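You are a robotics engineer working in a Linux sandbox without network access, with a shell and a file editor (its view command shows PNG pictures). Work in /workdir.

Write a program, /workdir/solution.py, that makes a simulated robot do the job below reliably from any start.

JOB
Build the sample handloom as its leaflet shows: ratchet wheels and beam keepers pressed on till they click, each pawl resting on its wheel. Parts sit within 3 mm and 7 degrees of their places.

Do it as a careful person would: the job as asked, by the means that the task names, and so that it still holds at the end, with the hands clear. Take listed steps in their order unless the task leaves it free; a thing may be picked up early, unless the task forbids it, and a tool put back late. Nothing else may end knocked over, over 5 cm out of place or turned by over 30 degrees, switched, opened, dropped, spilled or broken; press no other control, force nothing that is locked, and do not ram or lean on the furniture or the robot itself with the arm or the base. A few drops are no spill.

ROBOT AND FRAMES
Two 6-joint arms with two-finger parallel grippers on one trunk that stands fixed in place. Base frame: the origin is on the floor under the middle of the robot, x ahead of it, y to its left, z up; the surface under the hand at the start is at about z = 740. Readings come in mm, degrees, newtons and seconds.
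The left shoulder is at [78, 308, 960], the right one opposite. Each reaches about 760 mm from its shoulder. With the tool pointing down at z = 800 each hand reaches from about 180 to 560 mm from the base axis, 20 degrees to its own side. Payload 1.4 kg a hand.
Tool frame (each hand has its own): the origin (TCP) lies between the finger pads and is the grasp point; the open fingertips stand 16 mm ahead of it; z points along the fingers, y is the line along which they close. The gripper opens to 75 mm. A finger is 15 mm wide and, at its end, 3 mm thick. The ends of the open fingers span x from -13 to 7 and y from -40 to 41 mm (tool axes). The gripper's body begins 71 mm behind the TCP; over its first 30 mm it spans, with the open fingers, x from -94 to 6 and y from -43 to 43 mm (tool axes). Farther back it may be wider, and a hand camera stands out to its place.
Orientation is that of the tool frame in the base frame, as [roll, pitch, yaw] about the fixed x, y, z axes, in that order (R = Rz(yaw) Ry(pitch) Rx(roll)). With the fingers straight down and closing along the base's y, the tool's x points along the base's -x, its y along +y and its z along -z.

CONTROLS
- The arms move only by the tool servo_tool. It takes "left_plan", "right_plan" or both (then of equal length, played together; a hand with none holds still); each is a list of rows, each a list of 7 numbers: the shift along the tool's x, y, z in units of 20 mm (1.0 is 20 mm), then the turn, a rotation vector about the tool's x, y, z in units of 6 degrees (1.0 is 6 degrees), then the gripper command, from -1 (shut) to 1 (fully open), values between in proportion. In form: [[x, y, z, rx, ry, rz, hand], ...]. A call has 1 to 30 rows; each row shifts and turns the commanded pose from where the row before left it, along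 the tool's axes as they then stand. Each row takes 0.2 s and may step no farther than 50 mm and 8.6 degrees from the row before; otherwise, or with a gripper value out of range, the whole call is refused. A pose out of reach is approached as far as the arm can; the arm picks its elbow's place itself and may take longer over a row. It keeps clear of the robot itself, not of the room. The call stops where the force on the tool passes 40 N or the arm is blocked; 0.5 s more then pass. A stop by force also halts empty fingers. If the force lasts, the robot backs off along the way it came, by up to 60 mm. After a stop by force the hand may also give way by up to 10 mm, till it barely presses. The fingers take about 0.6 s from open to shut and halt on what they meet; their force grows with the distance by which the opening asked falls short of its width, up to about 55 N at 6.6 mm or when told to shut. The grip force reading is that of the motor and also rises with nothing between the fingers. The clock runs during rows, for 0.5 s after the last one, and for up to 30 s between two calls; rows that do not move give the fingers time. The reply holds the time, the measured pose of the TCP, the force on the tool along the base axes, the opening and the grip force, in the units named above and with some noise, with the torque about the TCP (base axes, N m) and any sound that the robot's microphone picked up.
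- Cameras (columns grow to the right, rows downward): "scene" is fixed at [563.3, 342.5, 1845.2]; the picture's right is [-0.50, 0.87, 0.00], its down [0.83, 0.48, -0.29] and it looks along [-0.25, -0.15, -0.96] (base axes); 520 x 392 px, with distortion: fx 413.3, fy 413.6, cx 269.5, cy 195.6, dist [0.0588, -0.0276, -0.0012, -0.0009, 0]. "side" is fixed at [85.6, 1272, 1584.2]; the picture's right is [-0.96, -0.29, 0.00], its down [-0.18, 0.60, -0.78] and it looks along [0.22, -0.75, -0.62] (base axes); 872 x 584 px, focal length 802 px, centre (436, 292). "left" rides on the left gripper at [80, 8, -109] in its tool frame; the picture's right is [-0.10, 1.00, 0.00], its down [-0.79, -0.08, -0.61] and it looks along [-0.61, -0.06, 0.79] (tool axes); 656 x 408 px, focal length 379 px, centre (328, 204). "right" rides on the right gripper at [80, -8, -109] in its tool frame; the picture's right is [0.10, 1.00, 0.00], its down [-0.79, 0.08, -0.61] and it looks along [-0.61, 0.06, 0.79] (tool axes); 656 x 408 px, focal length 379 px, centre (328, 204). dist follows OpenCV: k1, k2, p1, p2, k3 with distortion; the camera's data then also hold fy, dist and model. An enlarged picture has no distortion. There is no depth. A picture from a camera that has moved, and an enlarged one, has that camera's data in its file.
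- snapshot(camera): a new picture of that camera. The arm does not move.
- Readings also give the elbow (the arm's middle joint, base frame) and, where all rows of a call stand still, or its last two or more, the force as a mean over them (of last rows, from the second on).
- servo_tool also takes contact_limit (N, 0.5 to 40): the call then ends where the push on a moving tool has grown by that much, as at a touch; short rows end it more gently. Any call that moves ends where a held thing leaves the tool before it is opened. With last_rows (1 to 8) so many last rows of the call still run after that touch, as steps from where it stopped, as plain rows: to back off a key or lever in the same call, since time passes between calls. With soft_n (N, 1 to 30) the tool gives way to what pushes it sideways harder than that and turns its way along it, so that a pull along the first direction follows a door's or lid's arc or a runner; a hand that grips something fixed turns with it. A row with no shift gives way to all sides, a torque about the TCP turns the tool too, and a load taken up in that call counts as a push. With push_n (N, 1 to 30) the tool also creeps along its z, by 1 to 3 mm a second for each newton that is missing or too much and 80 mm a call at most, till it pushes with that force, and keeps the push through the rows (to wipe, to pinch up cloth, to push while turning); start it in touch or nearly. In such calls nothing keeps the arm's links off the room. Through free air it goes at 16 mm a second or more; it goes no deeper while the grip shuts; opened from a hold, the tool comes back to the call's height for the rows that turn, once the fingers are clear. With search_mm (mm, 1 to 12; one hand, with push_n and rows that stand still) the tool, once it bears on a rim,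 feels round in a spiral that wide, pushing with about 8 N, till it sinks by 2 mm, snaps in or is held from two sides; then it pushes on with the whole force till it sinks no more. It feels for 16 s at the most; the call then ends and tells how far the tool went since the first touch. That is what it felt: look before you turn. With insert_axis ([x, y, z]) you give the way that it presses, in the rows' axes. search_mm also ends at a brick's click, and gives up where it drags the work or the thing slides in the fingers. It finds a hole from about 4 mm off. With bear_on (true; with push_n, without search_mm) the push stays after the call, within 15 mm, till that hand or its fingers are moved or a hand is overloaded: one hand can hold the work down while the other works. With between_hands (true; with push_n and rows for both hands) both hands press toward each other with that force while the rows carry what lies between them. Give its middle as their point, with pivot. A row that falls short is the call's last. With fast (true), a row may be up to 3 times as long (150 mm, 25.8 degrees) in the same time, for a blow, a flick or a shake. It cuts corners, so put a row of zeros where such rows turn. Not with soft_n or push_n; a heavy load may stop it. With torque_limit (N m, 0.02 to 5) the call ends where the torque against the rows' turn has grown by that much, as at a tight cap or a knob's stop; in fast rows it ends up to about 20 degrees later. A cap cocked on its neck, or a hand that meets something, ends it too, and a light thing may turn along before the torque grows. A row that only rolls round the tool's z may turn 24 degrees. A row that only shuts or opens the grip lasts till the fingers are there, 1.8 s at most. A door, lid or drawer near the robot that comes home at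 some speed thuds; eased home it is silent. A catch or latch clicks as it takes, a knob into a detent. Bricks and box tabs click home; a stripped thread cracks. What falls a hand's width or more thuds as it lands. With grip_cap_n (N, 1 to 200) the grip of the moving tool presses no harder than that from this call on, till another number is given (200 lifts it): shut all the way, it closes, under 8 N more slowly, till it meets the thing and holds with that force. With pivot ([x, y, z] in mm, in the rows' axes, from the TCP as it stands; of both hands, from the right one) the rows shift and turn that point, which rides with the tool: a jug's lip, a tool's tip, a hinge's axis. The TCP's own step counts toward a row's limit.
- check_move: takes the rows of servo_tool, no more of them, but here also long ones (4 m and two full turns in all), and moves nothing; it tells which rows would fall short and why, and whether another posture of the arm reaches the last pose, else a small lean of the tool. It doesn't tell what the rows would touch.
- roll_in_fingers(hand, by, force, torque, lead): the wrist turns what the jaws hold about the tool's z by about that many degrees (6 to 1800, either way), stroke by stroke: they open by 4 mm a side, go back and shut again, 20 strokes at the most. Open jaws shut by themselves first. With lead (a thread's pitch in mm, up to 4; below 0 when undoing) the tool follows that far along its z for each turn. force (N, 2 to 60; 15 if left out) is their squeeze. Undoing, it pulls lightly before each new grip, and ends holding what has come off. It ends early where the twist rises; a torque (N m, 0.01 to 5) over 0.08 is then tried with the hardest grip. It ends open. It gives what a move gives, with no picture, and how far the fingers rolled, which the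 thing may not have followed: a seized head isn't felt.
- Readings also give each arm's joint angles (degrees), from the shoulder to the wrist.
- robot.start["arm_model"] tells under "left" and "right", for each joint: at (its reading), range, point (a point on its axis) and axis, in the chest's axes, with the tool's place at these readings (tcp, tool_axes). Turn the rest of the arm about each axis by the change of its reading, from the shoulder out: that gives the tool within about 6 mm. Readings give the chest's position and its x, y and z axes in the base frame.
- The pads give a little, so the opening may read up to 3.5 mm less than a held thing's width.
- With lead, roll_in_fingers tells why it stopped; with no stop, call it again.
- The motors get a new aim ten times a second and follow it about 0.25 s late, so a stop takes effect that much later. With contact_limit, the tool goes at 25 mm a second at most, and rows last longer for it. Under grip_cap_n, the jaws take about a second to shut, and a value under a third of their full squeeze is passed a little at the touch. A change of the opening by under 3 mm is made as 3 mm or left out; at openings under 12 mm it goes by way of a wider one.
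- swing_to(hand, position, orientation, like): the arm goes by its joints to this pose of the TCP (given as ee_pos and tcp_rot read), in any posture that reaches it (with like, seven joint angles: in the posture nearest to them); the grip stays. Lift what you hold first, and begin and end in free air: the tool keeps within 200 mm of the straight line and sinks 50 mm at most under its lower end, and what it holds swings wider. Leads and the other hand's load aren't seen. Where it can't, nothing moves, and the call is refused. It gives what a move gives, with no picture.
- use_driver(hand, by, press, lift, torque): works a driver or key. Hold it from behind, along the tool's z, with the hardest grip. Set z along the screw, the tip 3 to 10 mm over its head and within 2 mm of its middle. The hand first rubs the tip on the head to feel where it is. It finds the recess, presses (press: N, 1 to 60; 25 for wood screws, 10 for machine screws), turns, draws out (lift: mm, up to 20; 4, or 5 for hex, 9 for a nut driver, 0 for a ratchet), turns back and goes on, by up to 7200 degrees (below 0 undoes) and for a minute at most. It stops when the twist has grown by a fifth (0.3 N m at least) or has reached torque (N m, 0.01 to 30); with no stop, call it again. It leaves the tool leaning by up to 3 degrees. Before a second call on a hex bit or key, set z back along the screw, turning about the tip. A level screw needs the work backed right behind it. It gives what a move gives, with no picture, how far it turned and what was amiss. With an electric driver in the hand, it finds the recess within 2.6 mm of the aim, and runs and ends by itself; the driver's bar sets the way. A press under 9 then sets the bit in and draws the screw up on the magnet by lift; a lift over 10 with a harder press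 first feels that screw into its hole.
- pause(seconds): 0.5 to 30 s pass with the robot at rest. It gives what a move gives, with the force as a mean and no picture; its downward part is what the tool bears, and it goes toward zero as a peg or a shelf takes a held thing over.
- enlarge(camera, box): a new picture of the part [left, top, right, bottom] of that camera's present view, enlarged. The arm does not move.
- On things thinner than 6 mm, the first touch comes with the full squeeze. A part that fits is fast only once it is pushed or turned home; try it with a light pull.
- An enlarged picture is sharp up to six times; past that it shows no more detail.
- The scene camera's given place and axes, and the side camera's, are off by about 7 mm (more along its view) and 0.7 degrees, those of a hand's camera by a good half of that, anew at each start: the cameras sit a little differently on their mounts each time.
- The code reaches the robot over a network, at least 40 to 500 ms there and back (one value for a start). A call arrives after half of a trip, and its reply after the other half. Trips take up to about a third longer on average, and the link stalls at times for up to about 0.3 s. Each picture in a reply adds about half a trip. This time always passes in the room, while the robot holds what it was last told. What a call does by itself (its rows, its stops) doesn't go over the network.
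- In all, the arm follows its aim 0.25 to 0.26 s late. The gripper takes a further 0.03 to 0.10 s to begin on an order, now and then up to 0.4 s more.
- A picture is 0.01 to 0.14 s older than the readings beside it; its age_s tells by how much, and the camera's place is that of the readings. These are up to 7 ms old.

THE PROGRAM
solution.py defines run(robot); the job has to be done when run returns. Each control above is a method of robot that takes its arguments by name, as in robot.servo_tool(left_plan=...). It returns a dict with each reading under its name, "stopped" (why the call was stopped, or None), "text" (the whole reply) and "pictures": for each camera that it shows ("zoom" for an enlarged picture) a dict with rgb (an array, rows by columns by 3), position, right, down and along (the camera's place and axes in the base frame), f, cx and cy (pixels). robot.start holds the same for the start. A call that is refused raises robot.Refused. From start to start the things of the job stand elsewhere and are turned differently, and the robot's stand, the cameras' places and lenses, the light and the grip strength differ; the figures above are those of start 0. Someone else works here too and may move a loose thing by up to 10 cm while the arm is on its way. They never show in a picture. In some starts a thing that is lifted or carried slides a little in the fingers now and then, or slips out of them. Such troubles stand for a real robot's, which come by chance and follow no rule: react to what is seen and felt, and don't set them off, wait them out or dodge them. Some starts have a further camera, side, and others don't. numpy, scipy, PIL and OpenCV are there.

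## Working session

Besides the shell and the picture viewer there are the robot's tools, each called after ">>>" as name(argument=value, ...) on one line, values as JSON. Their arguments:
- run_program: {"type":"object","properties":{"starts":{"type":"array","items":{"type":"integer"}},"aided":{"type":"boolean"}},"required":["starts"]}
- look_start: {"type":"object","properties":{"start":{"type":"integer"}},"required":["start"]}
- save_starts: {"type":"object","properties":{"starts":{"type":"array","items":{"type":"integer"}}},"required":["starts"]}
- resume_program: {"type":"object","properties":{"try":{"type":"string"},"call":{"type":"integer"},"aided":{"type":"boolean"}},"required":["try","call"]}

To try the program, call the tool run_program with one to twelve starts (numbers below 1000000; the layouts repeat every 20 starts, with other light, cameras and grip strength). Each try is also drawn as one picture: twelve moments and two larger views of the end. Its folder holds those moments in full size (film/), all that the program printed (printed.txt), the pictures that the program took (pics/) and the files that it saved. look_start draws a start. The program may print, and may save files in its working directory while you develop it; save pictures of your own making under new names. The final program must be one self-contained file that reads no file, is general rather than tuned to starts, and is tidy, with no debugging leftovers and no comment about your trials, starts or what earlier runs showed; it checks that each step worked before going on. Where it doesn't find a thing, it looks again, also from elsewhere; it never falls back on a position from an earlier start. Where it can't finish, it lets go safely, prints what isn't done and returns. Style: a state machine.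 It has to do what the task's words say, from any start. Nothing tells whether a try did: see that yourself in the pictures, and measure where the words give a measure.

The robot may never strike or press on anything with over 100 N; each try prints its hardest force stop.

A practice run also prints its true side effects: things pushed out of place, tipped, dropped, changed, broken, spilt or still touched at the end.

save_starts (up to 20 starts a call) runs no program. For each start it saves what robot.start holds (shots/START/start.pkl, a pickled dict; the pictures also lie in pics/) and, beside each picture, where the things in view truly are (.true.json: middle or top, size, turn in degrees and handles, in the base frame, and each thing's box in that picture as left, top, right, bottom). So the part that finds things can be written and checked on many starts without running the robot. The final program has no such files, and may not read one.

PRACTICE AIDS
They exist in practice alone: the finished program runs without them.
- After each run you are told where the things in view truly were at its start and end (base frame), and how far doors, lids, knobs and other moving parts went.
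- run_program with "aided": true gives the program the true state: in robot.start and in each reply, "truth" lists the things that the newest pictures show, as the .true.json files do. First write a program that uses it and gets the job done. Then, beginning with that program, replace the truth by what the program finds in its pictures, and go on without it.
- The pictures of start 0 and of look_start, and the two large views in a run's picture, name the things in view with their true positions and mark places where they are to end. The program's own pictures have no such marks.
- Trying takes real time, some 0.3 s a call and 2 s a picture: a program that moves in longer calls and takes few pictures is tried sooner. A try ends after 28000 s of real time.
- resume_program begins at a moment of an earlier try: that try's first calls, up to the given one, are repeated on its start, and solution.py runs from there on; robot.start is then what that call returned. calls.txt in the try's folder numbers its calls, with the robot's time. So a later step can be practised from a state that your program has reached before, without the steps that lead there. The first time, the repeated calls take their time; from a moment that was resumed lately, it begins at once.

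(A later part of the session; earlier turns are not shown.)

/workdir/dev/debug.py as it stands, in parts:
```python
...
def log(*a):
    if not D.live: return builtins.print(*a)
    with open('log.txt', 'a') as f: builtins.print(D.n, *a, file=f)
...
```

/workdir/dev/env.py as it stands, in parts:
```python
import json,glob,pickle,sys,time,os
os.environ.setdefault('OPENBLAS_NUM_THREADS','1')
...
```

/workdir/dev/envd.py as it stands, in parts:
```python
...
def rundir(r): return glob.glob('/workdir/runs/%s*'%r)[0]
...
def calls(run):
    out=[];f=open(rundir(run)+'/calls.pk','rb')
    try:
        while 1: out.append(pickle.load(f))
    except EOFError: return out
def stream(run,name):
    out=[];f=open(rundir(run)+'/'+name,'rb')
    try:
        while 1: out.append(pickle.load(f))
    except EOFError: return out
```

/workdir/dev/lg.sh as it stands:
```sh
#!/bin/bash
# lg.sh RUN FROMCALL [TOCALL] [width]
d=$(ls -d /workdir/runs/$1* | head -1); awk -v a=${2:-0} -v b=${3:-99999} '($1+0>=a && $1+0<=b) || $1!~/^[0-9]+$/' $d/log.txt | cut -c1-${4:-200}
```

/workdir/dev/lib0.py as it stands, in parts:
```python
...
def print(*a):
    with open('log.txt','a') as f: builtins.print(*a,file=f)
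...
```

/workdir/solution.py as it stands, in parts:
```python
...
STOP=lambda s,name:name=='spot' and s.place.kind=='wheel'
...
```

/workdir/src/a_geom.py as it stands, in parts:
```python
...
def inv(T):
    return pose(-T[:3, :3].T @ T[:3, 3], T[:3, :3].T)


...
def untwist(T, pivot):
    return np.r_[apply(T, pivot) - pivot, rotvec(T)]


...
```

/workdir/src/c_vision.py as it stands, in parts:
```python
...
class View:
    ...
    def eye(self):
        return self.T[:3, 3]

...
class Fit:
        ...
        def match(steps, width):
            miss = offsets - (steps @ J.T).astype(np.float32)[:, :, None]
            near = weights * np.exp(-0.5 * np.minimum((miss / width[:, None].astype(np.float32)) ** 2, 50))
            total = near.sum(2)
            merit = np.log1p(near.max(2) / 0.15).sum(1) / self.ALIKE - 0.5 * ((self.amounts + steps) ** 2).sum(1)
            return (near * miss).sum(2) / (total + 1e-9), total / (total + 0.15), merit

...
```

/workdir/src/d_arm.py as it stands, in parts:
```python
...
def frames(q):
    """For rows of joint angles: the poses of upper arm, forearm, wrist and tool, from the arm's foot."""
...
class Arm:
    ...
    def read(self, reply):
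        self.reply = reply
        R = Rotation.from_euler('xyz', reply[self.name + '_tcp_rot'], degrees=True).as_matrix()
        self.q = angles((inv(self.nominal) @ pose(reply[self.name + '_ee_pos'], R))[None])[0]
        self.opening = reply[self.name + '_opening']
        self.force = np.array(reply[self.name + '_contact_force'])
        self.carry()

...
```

```bash
cd /workdir; for s in 3 4; do grep -E "==|placed|SETB" runs/017_start$s/log.txt | grep -E "insert|release|placed|SETB" | awk '{printf "%s ", $1" "$3" "$4" "substr($5,1,4)"|"}'; echo; done; dev/lg.sh 017_start3 0 200 150 | grep -E " at \[|== insert" | sed 's/  */ /g; s/-> None//' | grep -vE "land|sweep  *at|sink" | head -90
```

```text
48 insert plain side| 67 release plain side| 71 1.1184485776494204 0.16391677646363526 | 89 insert pinned side| 204 release pinned side| 208 0.8909749141638412 0.2904732990224482 | 224 insert post cloc| 243 release post cloc| 247 2.313886969924126 0.4264788758939747 | 261 insert post cloc| 280 release post cloc| 284 2.7179358741621407 2.214086354445673 | 301 insert rail cloc| 334 release rail cloc| 338 1.603791597260524 1.0389321902287116 | 353 insert rail cloc| 460 the rail does| 
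44 insert plain side| 69 release plain side| 73 1.8388662143585237 0.6988853403484601 | 91 insert pinned side| 118 release pinned side| 122 2.7061442882495603 0.5580195141078284 | 139 insert post cloc| 168 release post cloc| 172 2.316633464491008 0.798823237910786 | 204 insert post cloc| 218 release post cloc| 222 2.0909151426533072 0.41830242181884286 | 237 insert rail cloc| 357 release rail cloc| 361 1.5932096928630186 0.43346583242071157 | 377 insert rail cloc| 518 the rail does| 
48 == insert plain side clock 111 real 84
54 hover [1 1]  at [-2.1 -3.2 26. ] tilt [-6. 0.8 0.1] aim [-3. -3.5 25. ] F [-1.4 -1.7 -4. ] 
55 at [-2.6 -3.8 23.6] tilt [-6.1 0.8 -0.1] aim [-3.5 -3.7 22. ] F [ 0.4 -0.7 -1.3] 
56 at [-2.8 -3.3 20.9] tilt [-6.1 0.8 -0.1] aim [-3.8 -3.5 19. ] F [-0.6 -0.8 -1. ] 
57 at [-2.2 -3.4 16.8] tilt [-6.1 0.8 0. ] aim [-3.9 -3.6 16. ] F [ 0.2 -0.5 -2.1] 
58 at [-1.6 -3.3 14.5] tilt [-6.1 0.5 -0. ] aim [-4.4 -3.7 13. ] F [-0.8 -0.2 -1.3] 
59 at [ 1.4 -1.4 13.6] tilt [-6.3 0.3 -0.1] aim [-0.9 -0.2 11.5] F [-0.8 -0. -1. ] 
60 at [ 1.7 0.2 13. ] tilt [-6.6 0.4 -0.3] aim [-0.9 3.3 10.6] F [-2.1 -1.7 0.3] 
61 at [ 1.8 2.1 12.9] tilt [-7.1 0.3 -0.1] aim [-0.9 6.8 10. ] F [-2. -1. 1.5] 
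62 at [ 0.6 -0.4 8.2] tilt [-7.3 0.9 -0.1] aim [-0.1 5.4 6. ] F [-1.5 0.4 2.8] 
63 at [ 1. -0.7 7.5] tilt [-7.2 0.9 -0. ] aim [0.1 3.7 2. ] F [-0.5 1.2 4. ] 
64 at [ 4.5 -0.9 3.3] tilt [-2.4 -0.3 -0.1] aim [ 0.7 0.6 -2. ] F [-3.1 0.9 2.9] 
65 at [ 2.1 -1.3 -1.3] tilt [-1.1 -0.1 0. ] aim [ 3.4 -0.4 -6. ] F [-4.4 0.4 4.8] 
66 at [ 1.8 -0.9 -1.7] tilt [-0.5 -0. 0. ] aim [ 2.5 -1. -10. ] F [-6.5 0.5 7.7] 
67 at [ 1.8 -1. -1.9] tilt [-0.5 -0. 0. ] aim [ 2. -0.9 -14. ] F [-4.3 1.2 11. ] 
68 at [ 2. -1.1 -1.1] tilt [-0.5 -0. 0. ] aim [ 1.8 -1. -3.9] F [-3.6 0.7 1.1] 
89 == insert pinned side clock 170 real 136
95 hover [ 1 -1]  at [-3.3 3.3 24.8] tilt [6. 1.1 0.1] aim [-3. 3.5 25. ] F [ 4.1 -1. -1.4] 
96 at [-2.8 3. 22.8] tilt [5.9 1. 0.1] aim [-2.8 3.6 22. ] F [ 0.1 0.2 -2. ] 
97 at [-2. 2.7 20.6] tilt [5.9 0.9 0.1] aim [-2.9 3.9 19. ] F [-0.4 -1.2 -1.4] 
98 at [-2.6 3.3 17.8] tilt [5.9 0.9 0.1] aim [-3.6 4.4 16. ] F [-0.5 -0.1 -1.5] 
99 at [-3.3 3.9 14.9] tilt [5.9 0.8 0.1] aim [-3.8 4.5 13. ] F [-1. 0.4 -0.4] 
100 at [-0.3 1.3 12.7] tilt [ 5.9 0.9 -0. ] aim [-0.3 1. 11.9] F [-5.4 5.1 -1.4] 
101 at [ 0.3 0.5 12.6] tilt [6.3 1.2 0.2] aim [ 3.2 -2.5 9.7] F [-7.7 5.1 1.1] 
102 at [-0.1 -0.5 12.8] tilt [6.9 1.3 0.2] aim [ 3.2 -6. 9.6] F [-1.8 1.8 -0.1] 
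103 at [ 0.4 -0.1 13.3] tilt [7. 1.6 0.3] aim [ 6.7 -6. 9.6] F [-4.3 2.4 -0.7] 
104 at [ 0.1 -1.1 14.1] tilt [7.4 1.8 0.4] aim [ 6.7 -9.5 9.6] F [-3.8 2. 1.2] 
105 at [ 0.4 -0.3 14.4] tilt [7.6 2. 0.5] aim [10.2 -9.5 9.6] F [-3.6 2.8 1.4] 
106 at [-1. 0.9 11.3] tilt [7.5 2. 0.4] aim [ 7.3 -6.8 5.6] F [-0.7 -0.6 2.5] 
107 at [-2.5 1.4 8.6] tilt [7.3 2. 0.3] aim [ 4.8 -4.5 1.6] F [ 0.1 -1.9 3.9] 
108 at [-2. 1.3 8. ] tilt [7.1 1.6 0.3] aim [ 2.6 -2.7 -2.4] F [ 0.6 -2.1 6.6] 
109 at [-2.6 0.9 8.4] tilt [7.2 1.8 0.2] aim [ 6.1 -6.2 5. ] F [-4.2 2.3 0.4] 
110 at [-4.6 0.3 8.7] tilt [7.8 2.8 0.2] aim [ 9.6 -9.7 5. ] F [-8.5 6.3 -0. ] 
111 at [-4.9 0.9 9. ] tilt [8.3 3.6 0.3] aim [ 13.1 -13.2 5. ] F [-4.2 3.7 1.9] 
112 at [-6.4 0.5 9.3] tilt [8.8 4.4 0.3] aim [ 16.6 -16.7 5. ] F [-6.1 3. 2.2] 
113 at [-7.6 0.2 9.8] tilt [9.4 5.4 0.4] aim [ 20.1 -20.2 5. ] F [-5.9 4.6 0.9] 
114 at [-5.7 -0.4 9.2] tilt [8.4 3.9 0.3] aim [ 11.8 -14.1 1. ] F [ 0.1 -0.4 4.9] 
115 at [-4.2 -0.2 8.5] tilt [7.8 2.7 0.2] aim [ 6.6 -10. -3. ] F [ 0.2 -0.2 6.7] 
116 at [-4.5 -0.3 9. ] tilt [8. 3. 0.2] aim [ 10.1 -13.5 5.5] F [-3.6 4.9 0.8] 
117 at [-5.5 -0.1 8.9] tilt [8.7 3.7 0.2] aim [ 13.6 -17. 5.5] F [-4.3 4.8 1. ] 
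118 at [-6.3 0.1 9.4] tilt [9.4 4.5 0.3] aim [ 17.1 -20.5 5.5] F [-6. 4. 1.5] 
119 at [-7.4 -0.3 9.7] tilt [9.9 5.4 0.4] aim [ 20.6 -24. 5.5] F [-6.6 4.2 1.8] 
120 at [-5.3 -0.1 9.4] tilt [8.8 3.9 0.3] aim [ 12.2 -16.9 1.5] F [ 3.4 -2. 4.8] 
121 at [-4.4 -0.2 8.8] tilt [8.2 2.8 0.1] aim [ 6.9 -11.8 -2.5] F [ 0.4 -1.3 7.5] 
122 at [-4.8 -0.3 9.1] tilt [8.7 3.1 0.2] aim [ 10.4 -15.3 5.8] F [-4.7 4.1 0.2] 
123 at [-5.6 -0.3 9.1] tilt [9.2 3.9 0.2] aim [ 13.9 -18.8 5.8] F [-4.5 4.7 1.5] 
124 at [-6.3 -0.4 9.6] tilt [9.7 4.6 0.3] aim [ 17.4 -22.3 5.8] F [-5. 3.8 1. ] 
125 at [-7.5 -0.4 9.8] tilt [10.3 5.5 0.4] aim [ 20.9 -25.8 5.8] F [-5.6 5.2 1.7] 
126 at [-5.7 -0.7 9.5] tilt [9.4 4. 0.3] aim [ 12.4 -18.2 1.8] F [ 4.1 -1.5 3.3] 
127 at [-3.7 -0.3 8.9] tilt [8.5 2.7 0.2] aim [ 7. -12.9 -2.2] F [ 2.5 -1.5 4.4] 
128 at [-2.5 0.5 9.6] tilt [6.7 0.9 0.2] aim [-3.7 -0.3 8.9] F [ 1.8 -2.2 -0.7] 
129 at [-4.4 4.3 21.2] tilt [ 6.6 1.3 -0. ] aim [-3. 3.5 25. ] F [ 4.1 -4.9 -3. ] 
130 at [-3.5 3. 21.2] tilt [ 6.5 1.1 -0.1] aim [-2.1 3. 22. ] F [-4.7 4.1 -2.5] 
131 at [-0.6 2.5 20. ] tilt [ 6.3 0.7 -0.2] aim [-1.7 3.3 19. ] F [ 1. -1.2 -1.1] 
132 at [-1.8 2. 17.8] tilt [ 6.3 0.7 -0.3] aim [-3.1 3.9 16. ] F [-1.4 0.6 -1.4] 
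133 at [-1.5 1.7 16.9] tilt [ 6.1 0.6 -0.3] aim [-3.8 4.9 13. ] F [-0.3 1.6 0.1] 
134 at [-1.9 1.4 15.8] tilt [ 6.4 1.1 -0.4] aim [-0.3 1.4 13.9] F [-0.5 1.8 1.1] 
135 at [-1.4 1.4 14.1] tilt [ 6.8 1.7 -0.4] aim [ 3.2 -2.1 12.8] F [-1.9 2.6 -0. ] 
136 at [-1.1 1.3 13.6] tilt [ 6.8 1.6 -0.4] aim [ 1.8 -1.1 8.8] F [ 1.6 -1.4 1.5] 
137 at [-0.4 1.6 13.1] tilt [ 6.7 1.5 -0.4] aim [ 1. -0.4 4.8] F [ 2.7 -2.1 5.1] 
138 at [-0.4 1.6 12.9] tilt [ 6.7 1.5 -0.4] aim [0.6 0.2 0.8] F [ 3.2 -3.6 6.9] 
139 at [-0.8 0.3 13.2] tilt [ 6.8 1.7 -0.3] aim [ 4.1 -3.3 9.9] F [-3.6 3.8 -0.5] 
140 at [-0.9 -1.1 14.4] tilt [7.1 2.2 0.1] aim [ 7.6 -6.8 9.9] F [-7.1 5.4 0.9] 
141 at [ 0.1 0.4 15. ] tilt [7.3 2.3 0.3] aim [11.1 -6.8 9.9] F [-4. 2.2 2.3] 
142 at [ 0. -0.6 16.6] tilt [7.8 3. 0.1] aim [ 14.6 -10.3 9.9] F [-7.6 2.8 2.8] 
143 at [-2.2 1.3 12.8] tilt [7.7 3.1 0.2] aim [10.2 -7.4 5.9] F [ 2.5 -4.6 2.8] 
144 at [-3.5 1.2 9.6] tilt [7.4 2.6 0.3] aim [ 6.5 -4.8 1.9] F [-0.2 -1.5 4.3] 
145 at [-2.8 1.3 8.9] tilt [7. 2.1 0.3] aim [ 3.5 -3. -2.1] F [ 1.3 -2.1 6.3] 
146 at [-3.4 0.6 9.4] tilt [7.3 2.5 0.2] aim [ 7. -6.5 5.9] F [-4.7 2.5 1.2] 
147 at [-5. 0.4 9.7] tilt [7.9 3.3 0.2] aim [ 10.5 -10. 5.9] F [-5.1 3.2 0.5] 
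148 at [-6. 0.5 10. ] tilt [8.3 4.1 0.3] aim [ 14. -13.5 5.9] F [-5.5 3.9 1.3] 
149 at [-6.9 0.2 10.2] tilt [8.8 4.8 0.3] aim [ 17.5 -17. 5.9] F [-5.7 3.4 1.6] 
150 at [-7.3 -0.1 10.4] tilt [9.4 5.2 0.3] aim [ 17.5 -20.5 5.9] F [-4.9 4.1 2.6] 
151 at [-5.8 -0.2 9.8] tilt [8.6 3.8 0.2] aim [ 10.1 -14.4 1.9] F [ 0.6 -0.7 4.2] 
152 at [-4.3 -0.5 9.2] tilt [7.9 2.7 0.2] aim [ 5.3 -10.1 -2.1] F [ 0.9 -1.3 6.9] 
153 at [-5. -0.4 9.8] tilt [8.4 3.2 0.1] aim [ 8.8 -13.6 6.2] F [-4. 2.8 -1.9] 
154 at [-5.5 -0.2 10. ] tilt [8.9 3.8 0.3] aim [ 12.3 -17.1 6.2] F [-4.6 3.2 2.3] 
155 at [-6.8 -0.2 10.2] tilt [9.5 4.6 0.3] aim [ 15.8 -20.6 6.2] F [-5. 4.3 1.1] 
156 at [-7.5 -0.4 10.5] tilt [10.1 5.3 0.4] aim [ 19.3 -24.1 6.2] F [-5.6 5.7 1.2] 
157 at [-8.2 -0.7 10.8] tilt [10.4 5.6 0.4] aim [ 19.3 -27.6 6.2] F [-5.1 5.3 0.8] 
158 at [-6. -0.8 10.2] tilt [9.5 4. 0.3] aim [ 11.1 -19.5 2.2] F [ 1.3 -0.4 3.7] 
159 at [-4.3 -1. 9.6] tilt [8.6 2.8 0.2] aim [ 5.9 -13.9 -1.8] F [ 1. -0.8 4.6] 
160 at [-2.8 0.2 11. ] tilt [6.9 0.9 0.1] aim [-4.3 -1. 9.6] F [ 2.8 -1.4 -1.5] 
161 at [-4.4 4.1 22.4] tilt [ 6.6 1.3 -0.1] aim [-3. 3.5 25. ] F [-0.7 -1. -3.9] 
162 at [-2.9 3. 21.9] tilt [ 6.5 1.1 -0.1] aim [-2.3 3.2 22. ] F [-0.8 -0.2 -1.8] 
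163 at [-0.9 2.1 20.5] tilt [ 6.3 0.7 -0.1] aim [-2.4 3.6 19. ] F [-1.4 -0.1 -0.6] 
164 at [-2.4 3.1 18.3] tilt [ 6.4 0.8 -0.1] aim [-3.8 4.5 16. ] F [ 0.1 -1.6 -0.6] 
165 at [-2.3 3.2 17.5] tilt [ 6.2 0.9 -0.1] aim [-4.2 4.8 13. ] F [ 1.9 -1.6 0.7] 
166 at [-3. 1.8 16.7] tilt [ 6.4 1.3 -0.3] aim [-0.7 1.3 14.5] F [-2.4 2.6 -0.5] 
167 at [-2.8 1.9 15.1] tilt [ 6.8 1.9 -0.3] aim [ 2.8 -2.2 13.7] F [-1.7 2.4 -0.7] 
```

```bash
cd /workdir; cat > dev/ins.sh <<'E'
#!/bin/bash
dev/lg.sh $1 $2 $3 170 | grep -E " at \[|== insert|TEXT|STOP|SETB" | sed 's/  */ /g; s/-> None//; s/\[ /[/g; s/ \]/]/g; s/\.\([] ]\)/\1/g' | sed -E 's/^[0-9]+ (land|sweep|sink)( -> [A-Za-z]+)? .*/   ^\1\2/' | tr '\n' '~' | sed 's/ *~   ^/ ^/g' | tr '~' '\n'
E
chmod +x dev/ins.sh; dev/ins.sh 017_start3 224 243; dev/ins.sh 017_start4 139 168; dev/ins.sh 017_start3 301 400
```

```text
224 == insert post clock 378 real 342
229 hover [1 -1]  at [-2.6 2.9 23.9] tilt [4.2 4 -0] aim [-3 2.5 24] F [0.7 1 -1.3] 
230 at [-3.3 2.8 21.4] tilt [4.1 3.9 -0] aim [-3.3 2.3 21] F [-0.3 0 0.3] 
231 at [-2 1.6 19.8] tilt [4.1 3.7 -0] aim [-3.1 2.1 18] F [0.2 0.7 0.5] 
232 at [-3.2 2.3 15.8] tilt [4.1 3.9 -0] aim [-3.6 2.6 15] F [0.1 0.1 -0] 
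233 at [-3.4 2.6 13.5] tilt [4.1 3.8 0.1] aim [-3.5 2.8 12] F [-0.3 0.1 0.9] 
234 at [-2.8 2.2 12.6] tilt [4.1 3.8 0.1] aim [-3.3 2.7 11.5] F [0.2 0.4 0.5] ^land -> True
235 at [-2.3 1.1 12.2] tilt [4.3 4.1 -0] aim [0.2 -0.8 9.6] F [-1.7 1.4 1.8] 
236 at [-1.9 0.8 12.1] tilt [4.8 4.6 -0] aim [3.7 -4.3 9.2] F [-1.7 2.7 1.7] 
237 at [-1.1 -1 12.2] tilt [5.1 5 0.1] aim [7.2 -7.8 9.1] F [-2.5 1.7 -1.9] 
238 at [-0.5 -0.6 11.9] tilt [5.3 5.6 0.2] aim [10.7 -7.8 9.1] F [-3.1 0.7 1.1] 
239 at [0.9 0.4 11.4] tilt [5.4 5.8 0.3] aim [14.2 -7.8 8.9] F [-4.6 1.9 0.6] 
240 at [0.8 -1.4 11.5] tilt [5.5 5.8 0.3] aim [14.2 -11.3 8.4] F [-3.2 1.9 0.7] ^sweep
241 at [0.9 -0.9 11.3] tilt [5.4 5.3 0.2] aim [10.1 -8.3 4.4] F [2.1 -0.3 3.7] 
242 at [1 0.9 3.8] tilt [5.4 4.8 0.2] aim [7.4 -6.1 0.4] F [-0.7 0.3 1.4] 
243 at [0.9 0.7 -3.7] tilt [1.6 1.6 -0.1] aim [2.9 -1.2 -3.6] F [2.8 -1 -0.3] ^sink -> True
139 == insert post clock 190 real 177
144 hover [1 -1]  at [-3.1 3.1 24.4] tilt [4.1 4.1 -0] aim [-3 2.5 24] F [1 1.8 -0.1] 
145 at [-2.9 3.1 23] tilt [4.3 4 -0.1] aim [-2.9 2.2 21] F [0.7 1.1 -0.2] 
146 at [-3.2 3 21.6] tilt [4.4 4 -0.1] aim [-3 1.8 18] F [-0.3 -0.3 0.5] 
147 at [-2.9 2.9 18.4] tilt [4.5 4 -0.1] aim [-2.9 1.5 15] F [-0.1 0.2 1.3] 
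148 at [-3.1 3.1 15.5] tilt [4.5 4 -0.1] aim [-3 1.3 12] F [-0.7 -0.3 0.5] 
149 at [-3.1 3.1 15.6] tilt [4.5 4 -0.1] aim [-2.9 1 11.5] F [-0.6 0.3 0.4] ^land -> True
150 at [-0.4 0.1 14.2] tilt [4.4 4.1 -0.2] aim [0.6 -2.5 12.6] F [2.3 5.3 -0.7] 
151 at [1.2 -2.8 13.5] tilt [4.6 4.6 -0] aim [4.1 -6 11.2] F [0.4 3.5 -0.8] ^sweep
152 at [0.8 -2.9 12.6] tilt [4.6 4.6 -0] aim [3.2 -5.1 7.2] F [0.4 -1.2 2.5] 
153 at [-0.1 -1.7 12.2] tilt [4.8 4.6 0.1] aim [2.5 -4.4 3.2] F [0.3 -1.4 5.7] ^sink -> False
154 at [1.3 -2 13] tilt [4.9 4.7 0] aim [6 -4.4 9.2] F [-2 -1.2 1] ^sweep
155 at [-0.6 -1.3 12.3] tilt [4.8 4.8 0.2] aim [4.6 -3.7 5.2] F [1.6 -1.4 3.7] 
156 at [-0.5 -1.3 12.1] tilt [4.8 4.8 0.1] aim [3 -3 1.2] F [-0.3 -3.2 5.1] ^sink -> False
157 at [1.4 -2 13] tilt [4.9 4.9 0] aim [6.5 -6.5 9.1] F [-0.3 0.5 0] 
158 at [1.3 -2.4 13.1] tilt [5.1 5.3 0.3] aim [10 -6.5 9.1] F [-2.3 -1.9 0.5] 
159 at [1.9 -2.3 13.3] tilt [5.1 5.7 0.5] aim [13.5 -6.5 9.1] F [-3.7 -2.1 0.1] ^sweep
160 at [0.9 -2.1 12.8] tilt [5 5.8 0.5] aim [10.1 -5.2 5.1] F [-0.8 -1.3 3.1] 
161 at [0.2 -1.3 12.4] tilt [5 5.7 0.2] aim [7.3 -4.3 1.1] F [0.5 -3.3 5] ^sink -> False
162 at [1.8 -1.7 13.4] tilt [5.1 5.6 0.4] aim [10.8 -7.8 9.4] F [-0.4 1.8 -0.4] 
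163 at [2.8 -3 13.3] tilt [5.4 5.9 0.6] aim [14.3 -11.3 9.4] F [-2.7 -2.7 0.5] ^sweep
164 at [1 -2.4 13] tilt [5.5 6.1 0.5] aim [10.8 -8.8 5.4] F [0 0.5 3.2] 
165 at [-0.1 -2 8.1] tilt [5.2 5.6 0.3] aim [7.9 -6.9 1.4] F [0.1 0.3 1.8] 
166 at [-0.7 -1.8 1.5] tilt [2.1 1.7 -0.1] aim [2.3 -3.4 -2.6] F [-1.9 -4.3 0.6] 
167 at [-1.1 -1.5 -2.2] tilt [1.2 0.8 -0.3] aim [0.2 -2.3 -6.6] F [-0 -2.2 1] 
168 at [-1.4 -1.4 -3.4] tilt [0.7 0.5 -0.3] aim [-0.7 -1.8 -10.6] F [-1.2 -3.2 3.3] ^sink -> True
301 == insert rail clock 490 real 439
306 hover [1 -1]  at [-3.4 0.3 44.9] tilt [-0.1 6.2 0.4] aim [-3 -0 45] F [-3.5 1.9 -1.6] 
307 at [-3 -0.6 42.2] tilt [-0.2 6.1 0.3] aim [-2.8 -0.2 42] F [0.8 0.5 1.5] 
308 at [-2.7 -0.4 39.4] tilt [-0.1 6.2 0.3] aim [-2.8 0.2 39] F [-0.6 -0 0.3] 
309 at [-3.1 -0.2 36.8] tilt [-0.2 6.1 0.2] aim [-3 0.5 36] F [-0.4 -0.1 -0.1] 
310 at [-4.2 0.5 33.5] tilt [-0 6.2 0] aim [-2.9 0.6 33] F [0.5 0.1 2.3] 
311 at [-2.8 -0 28.8] tilt [-0.1 6.2 0.1] aim [-2.2 0.3 28] F [0.4 0.6 -0.6] 
312 at [-2.5 -0.1 24] tilt [-0.1 6.2 0.2] aim [-2.3 0.3 23] F [-0.5 1 0.7] 
313 at [-2.6 1.7 20.5] tilt [0.3 6.1 0.2] aim [-2.6 0.4 18] F [0.2 0.4 3.2] 
314 at [-2.2 1.1 19.1] tilt [0.5 6.1 0.3] aim [-2.9 -0.7 15] F [-0.2 0.7 4.4] ^land -> True
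315 at [-1.8 1.9 19] tilt [0.6 6.3 0.4] aim [0.6 -0.7 16.1] F [-4.1 -1.8 5.3] 
316 at [-1.6 2.3 19.3] tilt [0.7 6.9 0.5] aim [4.1 -0.7 16] F [-3.4 -0.5 3.5] 
317 at [-0.2 2.7 19.1] tilt [0.7 7.6 0.7] aim [7.6 -0.7 16] F [-3.2 0.4 3.9] 
318 at [0.4 3 19] tilt [0.7 8.3 0.7] aim [11.1 -0.7 16] F [-4.5 -1.3 4.2] ^sweep
319 at [0.3 2.8 18.8] tilt [0.6 8.1 0.7] aim [7.9 0.4 12] F [-0.6 -1.7 6.4] 
320 at [0.2 2.5 18.4] tilt [0.4 7.8 0.6] aim [5.6 1.2 8] F [1.4 -2.2 11.7] ^sink -> False
321 at [0.6 2.6 18.8] tilt [0.4 7.6 0.6] aim [9.1 1.2 15.4] F [-2.8 -2.1 5.5] 
322 at [1 3.2 18.9] tilt [0.4 8.5 0.5] aim [12.6 1.2 15.4] F [-4.8 -1.3 4.5] ^sweep
323 at [0.7 2.8 18.6] tilt [0.3 8.3 0.4] aim [9.1 1.8 11.4] F [0.1 -2.5 8.8] 
324 at [0.3 1.9 15.1] tilt [0.1 7.7 0.4] aim [6.6 2.1 7.4] F [-0.9 -2 8.8] 
325 at [0.3 1.5 14.5] tilt [0.2 7.4 0.3] aim [4.7 2 3.4] F [0.5 -2.3 12.1] ^sink -> False
326 at [0.7 1.8 14.8] tilt [0.1 7.4 0.2] aim [8.2 2 11.5] F [-3.1 -1.5 4.7] 
327 at [0.8 1.8 14.9] tilt [0.1 8.1 0.2] aim [11.7 2 11.5] F [-3.6 -1.6 2.9] 
328 at [2 2.1 14.4] tilt [-0.1 9 -0.1] aim [15.2 2 11.5] F [-4.7 -1.4 3.1] ^sweep
329 at [1.5 2.1 12] tilt [-0.5 8.8 -0.1] aim [11.3 2.1 7.5] F [-1.1 -1 4.8] 
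330 at [0.9 0.6 2.6] tilt [-0.6 3 -0.3] aim [4.4 2.1 3.5] F [1.1 0.3 0.7] 
331 at [1.1 -1.9 1.5] tilt [-0.5 1.3 -0.3] aim [2 1 -0.5] F [1.8 0.1 3.1] 
332 at [1.1 -2.2 0.6] tilt [-0.2 0.9 -0.2] aim [1.4 -1 -4.5] F [1.6 -1.7 8] 
333 at [1.3 -2 0.3] tilt [0.1 0.6 -0.2] aim [1.2 -1.8 -8.5] F [-1.4 1.8 12.5] 
334 at [1.4 -1.8 0.1] tilt [0.6 0.2 -0.2] aim [1.3 -1.9 -12.5] F [-0 1 18.9] ^sink -> True
335 at [2 -1 0.6] tilt [0.6 0.2 0] aim [1.4 -1.8 -1.9] F [0.4 -2.4 3.6] 
353 == insert rail clock 566 real 499
359 hover [-1 -1]  at [3.2 -0.6 46.1] tilt [0.1 -6.1 -0.2] aim [3 -0 45] F [-2.5 0.7 -1.1] 
360 at [4.3 -0.6 44.5] tilt [0.1 -6.3 -0.2] aim [2.9 0.4 42] F [-0.2 -0.8 1.2] 
361 at [3.2 0.1 41.4] tilt [0.1 -6.1 -0.1] aim [2.1 0.7 39] F [0.6 0.4 0.7] 
362 at [3 -0.7 38.5] tilt [0.1 -6.2 -0.2] aim [2 0.6 36] F [-2 0.6 2] 
363 at [3.4 -0.2 38.2] tilt [0.1 -6.2 -0.1] aim [2 1.1 33] F [3.6 -2 4.3] 
364 at [3.7 -0.9 36.5] tilt [-0 -6.6 -0.3] aim [1.8 1.2 28] F [4.5 -1.6 4.1] ^land -> False
365 at [4 -0.4 38.6] tilt [0 -6.2 -0.1] aim [3.7 -0.9 36.5] F [-5.2 1.8 -3.4] 
366 at [1.5 0 42.3] tilt [0.2 -5.6 -0.1] aim [3 -0 45] F [-2 -0 -2] 
367 at [2.6 -0.4 42.2] tilt [0.2 -5.7 -0.1] aim [4 -0 42] F [-1.9 0.6 -1.6] 
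368 at [5 -0.8 41.6] tilt [0.1 -6.2 -0.1] aim [4.2 0.2 39] F [0.5 -0.6 1] 
369 at [3.5 -0.2 37.7] tilt [0.1 -6.1 -0.1] aim [3.1 0.7 36] F [2.8 -0.4 0.8] 
370 at [3.4 -0.1 36.8] tilt [0.1 -6.1 -0.1] aim [2.9 0.8 33] F [0.7 -1.3 1.1] 
371 at [3.6 -0.6 35.9] tilt [0.1 -6.2 -0.2] aim [2.7 0.9 28] F [0.8 0 3.7] ^land -> False
372 at [3.2 -1.6 37.7] tilt [0.1 -6.1 -0.2] aim [3.6 -0.6 35.9] F [-5.7 3.3 -1.4] 
373 at [1.9 -0.8 42.1] tilt [0.3 -5.5 -0.1] aim [3 -0 45] F [0.5 0.2 -0.9] 
374 at [2.9 -0.8 41.9] tilt [0.2 -5.7 -0.1] aim [3.6 0.5 42] F [-0.9 0.6 -1.2] 
375 at [4 -0.6 41] tilt [0.1 -6 -0] aim [3.5 1.1 39] F [0.3 0.4 -0.2] 
376 at [3 -0.3 38.7] tilt [0.1 -6 -0] aim [2.8 1.5 36] F [-0.1 -0.9 -0.6] 
377 at [3.6 -0.4 36.4] tilt [0.1 -6.2 -0.1] aim [2.7 1.8 33] F [0.7 0.1 0.1] 
378 at [3.6 -0 36.1] tilt [-0 -6.3 -0.1] aim [2.3 2.1 28] F [3.9 -1 3.5] ^land -> False
379 at [2.2 -1 37.1] tilt [0.1 -6 -0.1] aim [3.6 -0 36.1] F [-1.8 -0 -1.2] 
380 at [1.2 -1 42.7] tilt [0.4 -5.5 -0.2] aim [3 -0 45] F [0.6 0.8 -1.1] 
386 hover [-1 -1]  at [3.1 0.7 45.3] tilt [-0 -6.1 -0.1] aim [3 -0 45] F [5.2 -2.8 0] 
387 at [3.8 -0.9 43.8] tilt [-0 -6.2 -0.2] aim [3.3 -0.1 42] F [-0.5 0.7 -0] 
388 at [4 -0.6 40.9] tilt [-0 -6.3 -0.2] aim [3.1 0.6 39] F [-0.2 0.2 0.1] 
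389 at [4.4 -0.2 38.3] tilt [-0 -6.3 -0.2] aim [2.9 1.3 36] F [1 -0.3 0] 
390 at [3.9 -0.7 37.8] tilt [-0.2 -6.5 -0.3] aim [2.4 1.6 33] F [0.7 0.8 3.6] 
391 at [4.7 -1 35.7] tilt [-0.2 -6.7 -0.4] aim [2.2 2.3 28] F [-3.2 1.8 3.7] ^land -> False
392 at [4.5 -0.9 36.9] tilt [-0 -6.1 -0.4] aim [4.7 -1 35.7] F [-2.4 0.9 -1.1] 
393 at [1.4 -0.1 40.1] tilt [0.2 -5.4 -0.3] aim [3 -0 45] F [0 0.4 -2.1] 
394 at [3 -0.5 39.7] tilt [0.1 -5.7 -0.2] aim [3.7 -0.4 42] F [-0.1 1 -1.2] 
395 at [4.2 -1.5 39.8] tilt [-0 -6 -0.4] aim [3.4 -0.6 39] F [0.9 0.1 -0.2] 
396 at [3.1 -0.6 36.6] tilt [-0 -6 -0.3] aim [2.5 -0.1 36] F [1.8 -1.1 1] 
397 at [3.2 -0.9 36.3] tilt [-0 -6 -0.4] aim [2.2 -0.2 33] F [3.4 -0.4 1.4] 
398 at [3.1 -0.9 35.7] tilt [-0 -6.1 -0.3] aim [1.8 -0.1 28] F [3.8 -1.2 4.8] ^land -> False
399 at [3.1 -0.8 36.2] tilt [-0 -6.1 -0.3] aim [3.1 -0.9 35.7] F [-1.6 0.2 -0.9] 
400 at [1.8 -0.5 41] tilt [0.2 -5.6 -0.3] aim [3 -0 45] F [-0.5 0.4 -2.4] 
```

```bash
cd /workdir; cat > dev/t.py <<'E'
exec(open('dev/envd.py').read())
np.set_printoptions(precision=2)
def jac(q):
    T=frames(q[None])[3,0]; return np.array([untwist(frames((q+1e-3*e)[None])[3,0]@inv(T),T[:3,3])/np.radians(1e-3) for e in np.eye(6)]).T*np.r_[[1e-3]*3,1,1,1][:,None]
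for run in sys.argv[1:]:
    C={c[0]:c for c in calls(run)}; E=[];TT=[];N=[];FF=[]
    L=open(rundir(run)+'/log.txt').read().split('\n'); ok={int(l.split()[0]) for l in L if re.match(r'\d+        at',l)}
    for n,arm,qs,q,F,k in stream(run,'joints.pk'):
        if n not in ok: continue
        W=np.r_[F,C[n][3][arm+'_moment']]; tau=jac(q).T@W; E.append(q-qs[-1]); TT.append(tau); N.append(n); FF.append(W)
    E=np.radians(E);TT=np.array(TT);N=np.array(N); k=np.flatnonzero(N[3:]-N[:-3]==3)
    dE=E[k+3]-E[k]; dT=TT[k+3]-TT[k]
    print(run,len(k),'K',np.array([np.polyfit(dE[:,j],dT[:,j],1)[0] for j in range(6)]),'corr',np.array([np.corrcoef(dE[:,j],dT[:,j])[0,1] for j in range(6)]),'sd',np.degrees(dE.std(0)))
    A=np.linalg.lstsq(dE,dT,rcond=None)[0].T; print(A.round(0)); R=dT-dE@A.T; print(R.std(0),np.linalg.svd(R,full_matrices=False)[2][0],np.linalg.svd(R)[1]/len(k)**.5)
E
sed -i 's/^import json/import re,json/' dev/env.py; python3 dev/t.py 017_start10 017_start3 017_start4 017_start0
```

```text
017_start10 148 K [ 72.28  75.28 116.56  -9.42  14.11   9.05] corr [ 0.86  0.52  0.79 -0.18  0.63  0.43] sd [0.47 0.51 0.69 1.04 0.67 0.51]
[[ 47.  10.  -3.   9.   3. -16.]
 [-21.  37.  95.   7. -16.   7.]
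 [-47.  -6. 151.  27. -28.  -0.]
 [-29. -31.  78.  20. -15.  -1.]
 [ 13.  -2.  -2.  -3.  14.   6.]
 [ -3.  -6.  11.   1.  -3.  10.]]
[0.32 0.57 1.05 0.68 0.2  0.13] [-0.08  0.37  0.78  0.49 -0.03  0.09] [1.35 0.33 0.31 0.14 0.04 0.02]
017_start3 233 K [ 50.81  81.3  118.17  -4.29  11.01   8.86] corr [ 0.46  0.53  0.87 -0.1   0.34  0.27] sd [0.22 0.47 0.84 1.4  0.39 0.28]
[[ 34.  -1.  12.   0.  11.  -9.]
 [ 21.  25.  62. -11.   2.   1.]
 [-13. -26. 121.  -4.   1. -17.]
 [ -6. -38.  58.   3.   3.  -8.]
 [ 25.  -4.   2.  -2.   8.   2.]
 [ -1.   5.  -0.   1.   1.   8.]]
[0.34 0.53 0.95 0.64 0.18 0.15] [-0.12 -0.35 -0.78 -0.5  -0.03 -0.  ] [1.22 0.36 0.32 0.16 0.14 0.09]
017_start4 275 K [ 69.    62.94 102.8   -0.71  11.63   9.64] corr [ 0.63  0.59  0.62 -0.01  0.54  0.48] sd [0.24 0.52 0.47 0.75 0.51 0.33]
[[ 53.   0.  -2.   2.   6. -10.]
 [ -9.  40.  72.  -0. -12.  -3.]
 [ 20. -14. 114.   5. -13.  -0.]
 [ 23. -34.  59.   9.  -6.   6.]
 [  7.   2.   2.   0.   7.  -6.]
 [  9.   1.  -1.   1.   1.  15.]]
[0.35 0.58 1.05 0.74 0.15 0.1 ] [-0.08  0.36  0.77  0.52 -0.01 -0.02] [1.36 0.39 0.34 0.1  0.08 0.06]
017_start0 315 K [ 68.5   17.5  117.39  31.26  11.98   9.26] corr [0.67 0.38 0.61 0.63 0.36 0.23] sd [0.28 0.85 0.44 1.32 0.34 0.25]
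[[ 48.  -3.   7.   4.  12. -11.]
 [ 13.  27.  53.  -4.  11.  10.]
 [ 42. -35.  69.   8.   8.  17.]
 [ 24. -42.  29.   9.   3.  13.]
 [  9.   2.   2.   1.   9.  -1.]
 [  7.  -6.   4.  -0.  -1.  12.]]
[0.33 0.51 1.03 0.66 0.18 0.13] [0.04 0.33 0.8  0.5  0.01 0.09] [1.29 0.35 0.31 0.15 0.05 0.04]
```

```bash
cd /workdir && ls && wc -l src/*.py dev/*.py
```

```text
dev
pics
runs
shots
solution.py
src
start0
v
    10 src/0_head.py
   204 src/a_geom.py
   135 src/b_models.py
   264 src/c_vision.py
   200 src/d_arm.py
   110 src/e_plan.py
   279 src/f_loom.py
   162 src/g_world.py
   266 src/h_build.py
    22 dev/arm1.py
    53 dev/arm2.py
   118 dev/debug.py
    75 dev/dims.py
    22 dev/e1.py
    33 dev/e2.py
    16 dev/e3.py
    42 dev/e4.py
    26 dev/e5.py
    14 dev/e6.py
    28 dev/env.py
    31 dev/envd.py
    53 dev/fing.py
    10 dev/fv.py
    18 dev/kin0.py
    76 dev/lib0.py
    17 dev/m.py
    23 dev/meas.py
    19 dev/mk.py
    16 dev/plan1.py
    77 dev/pm.py
    14 dev/surv.py
    14 dev/t.py
    15 dev/x1.py
    21 dev/x2.py
     9 dev/xlib.py
  2492 total
```

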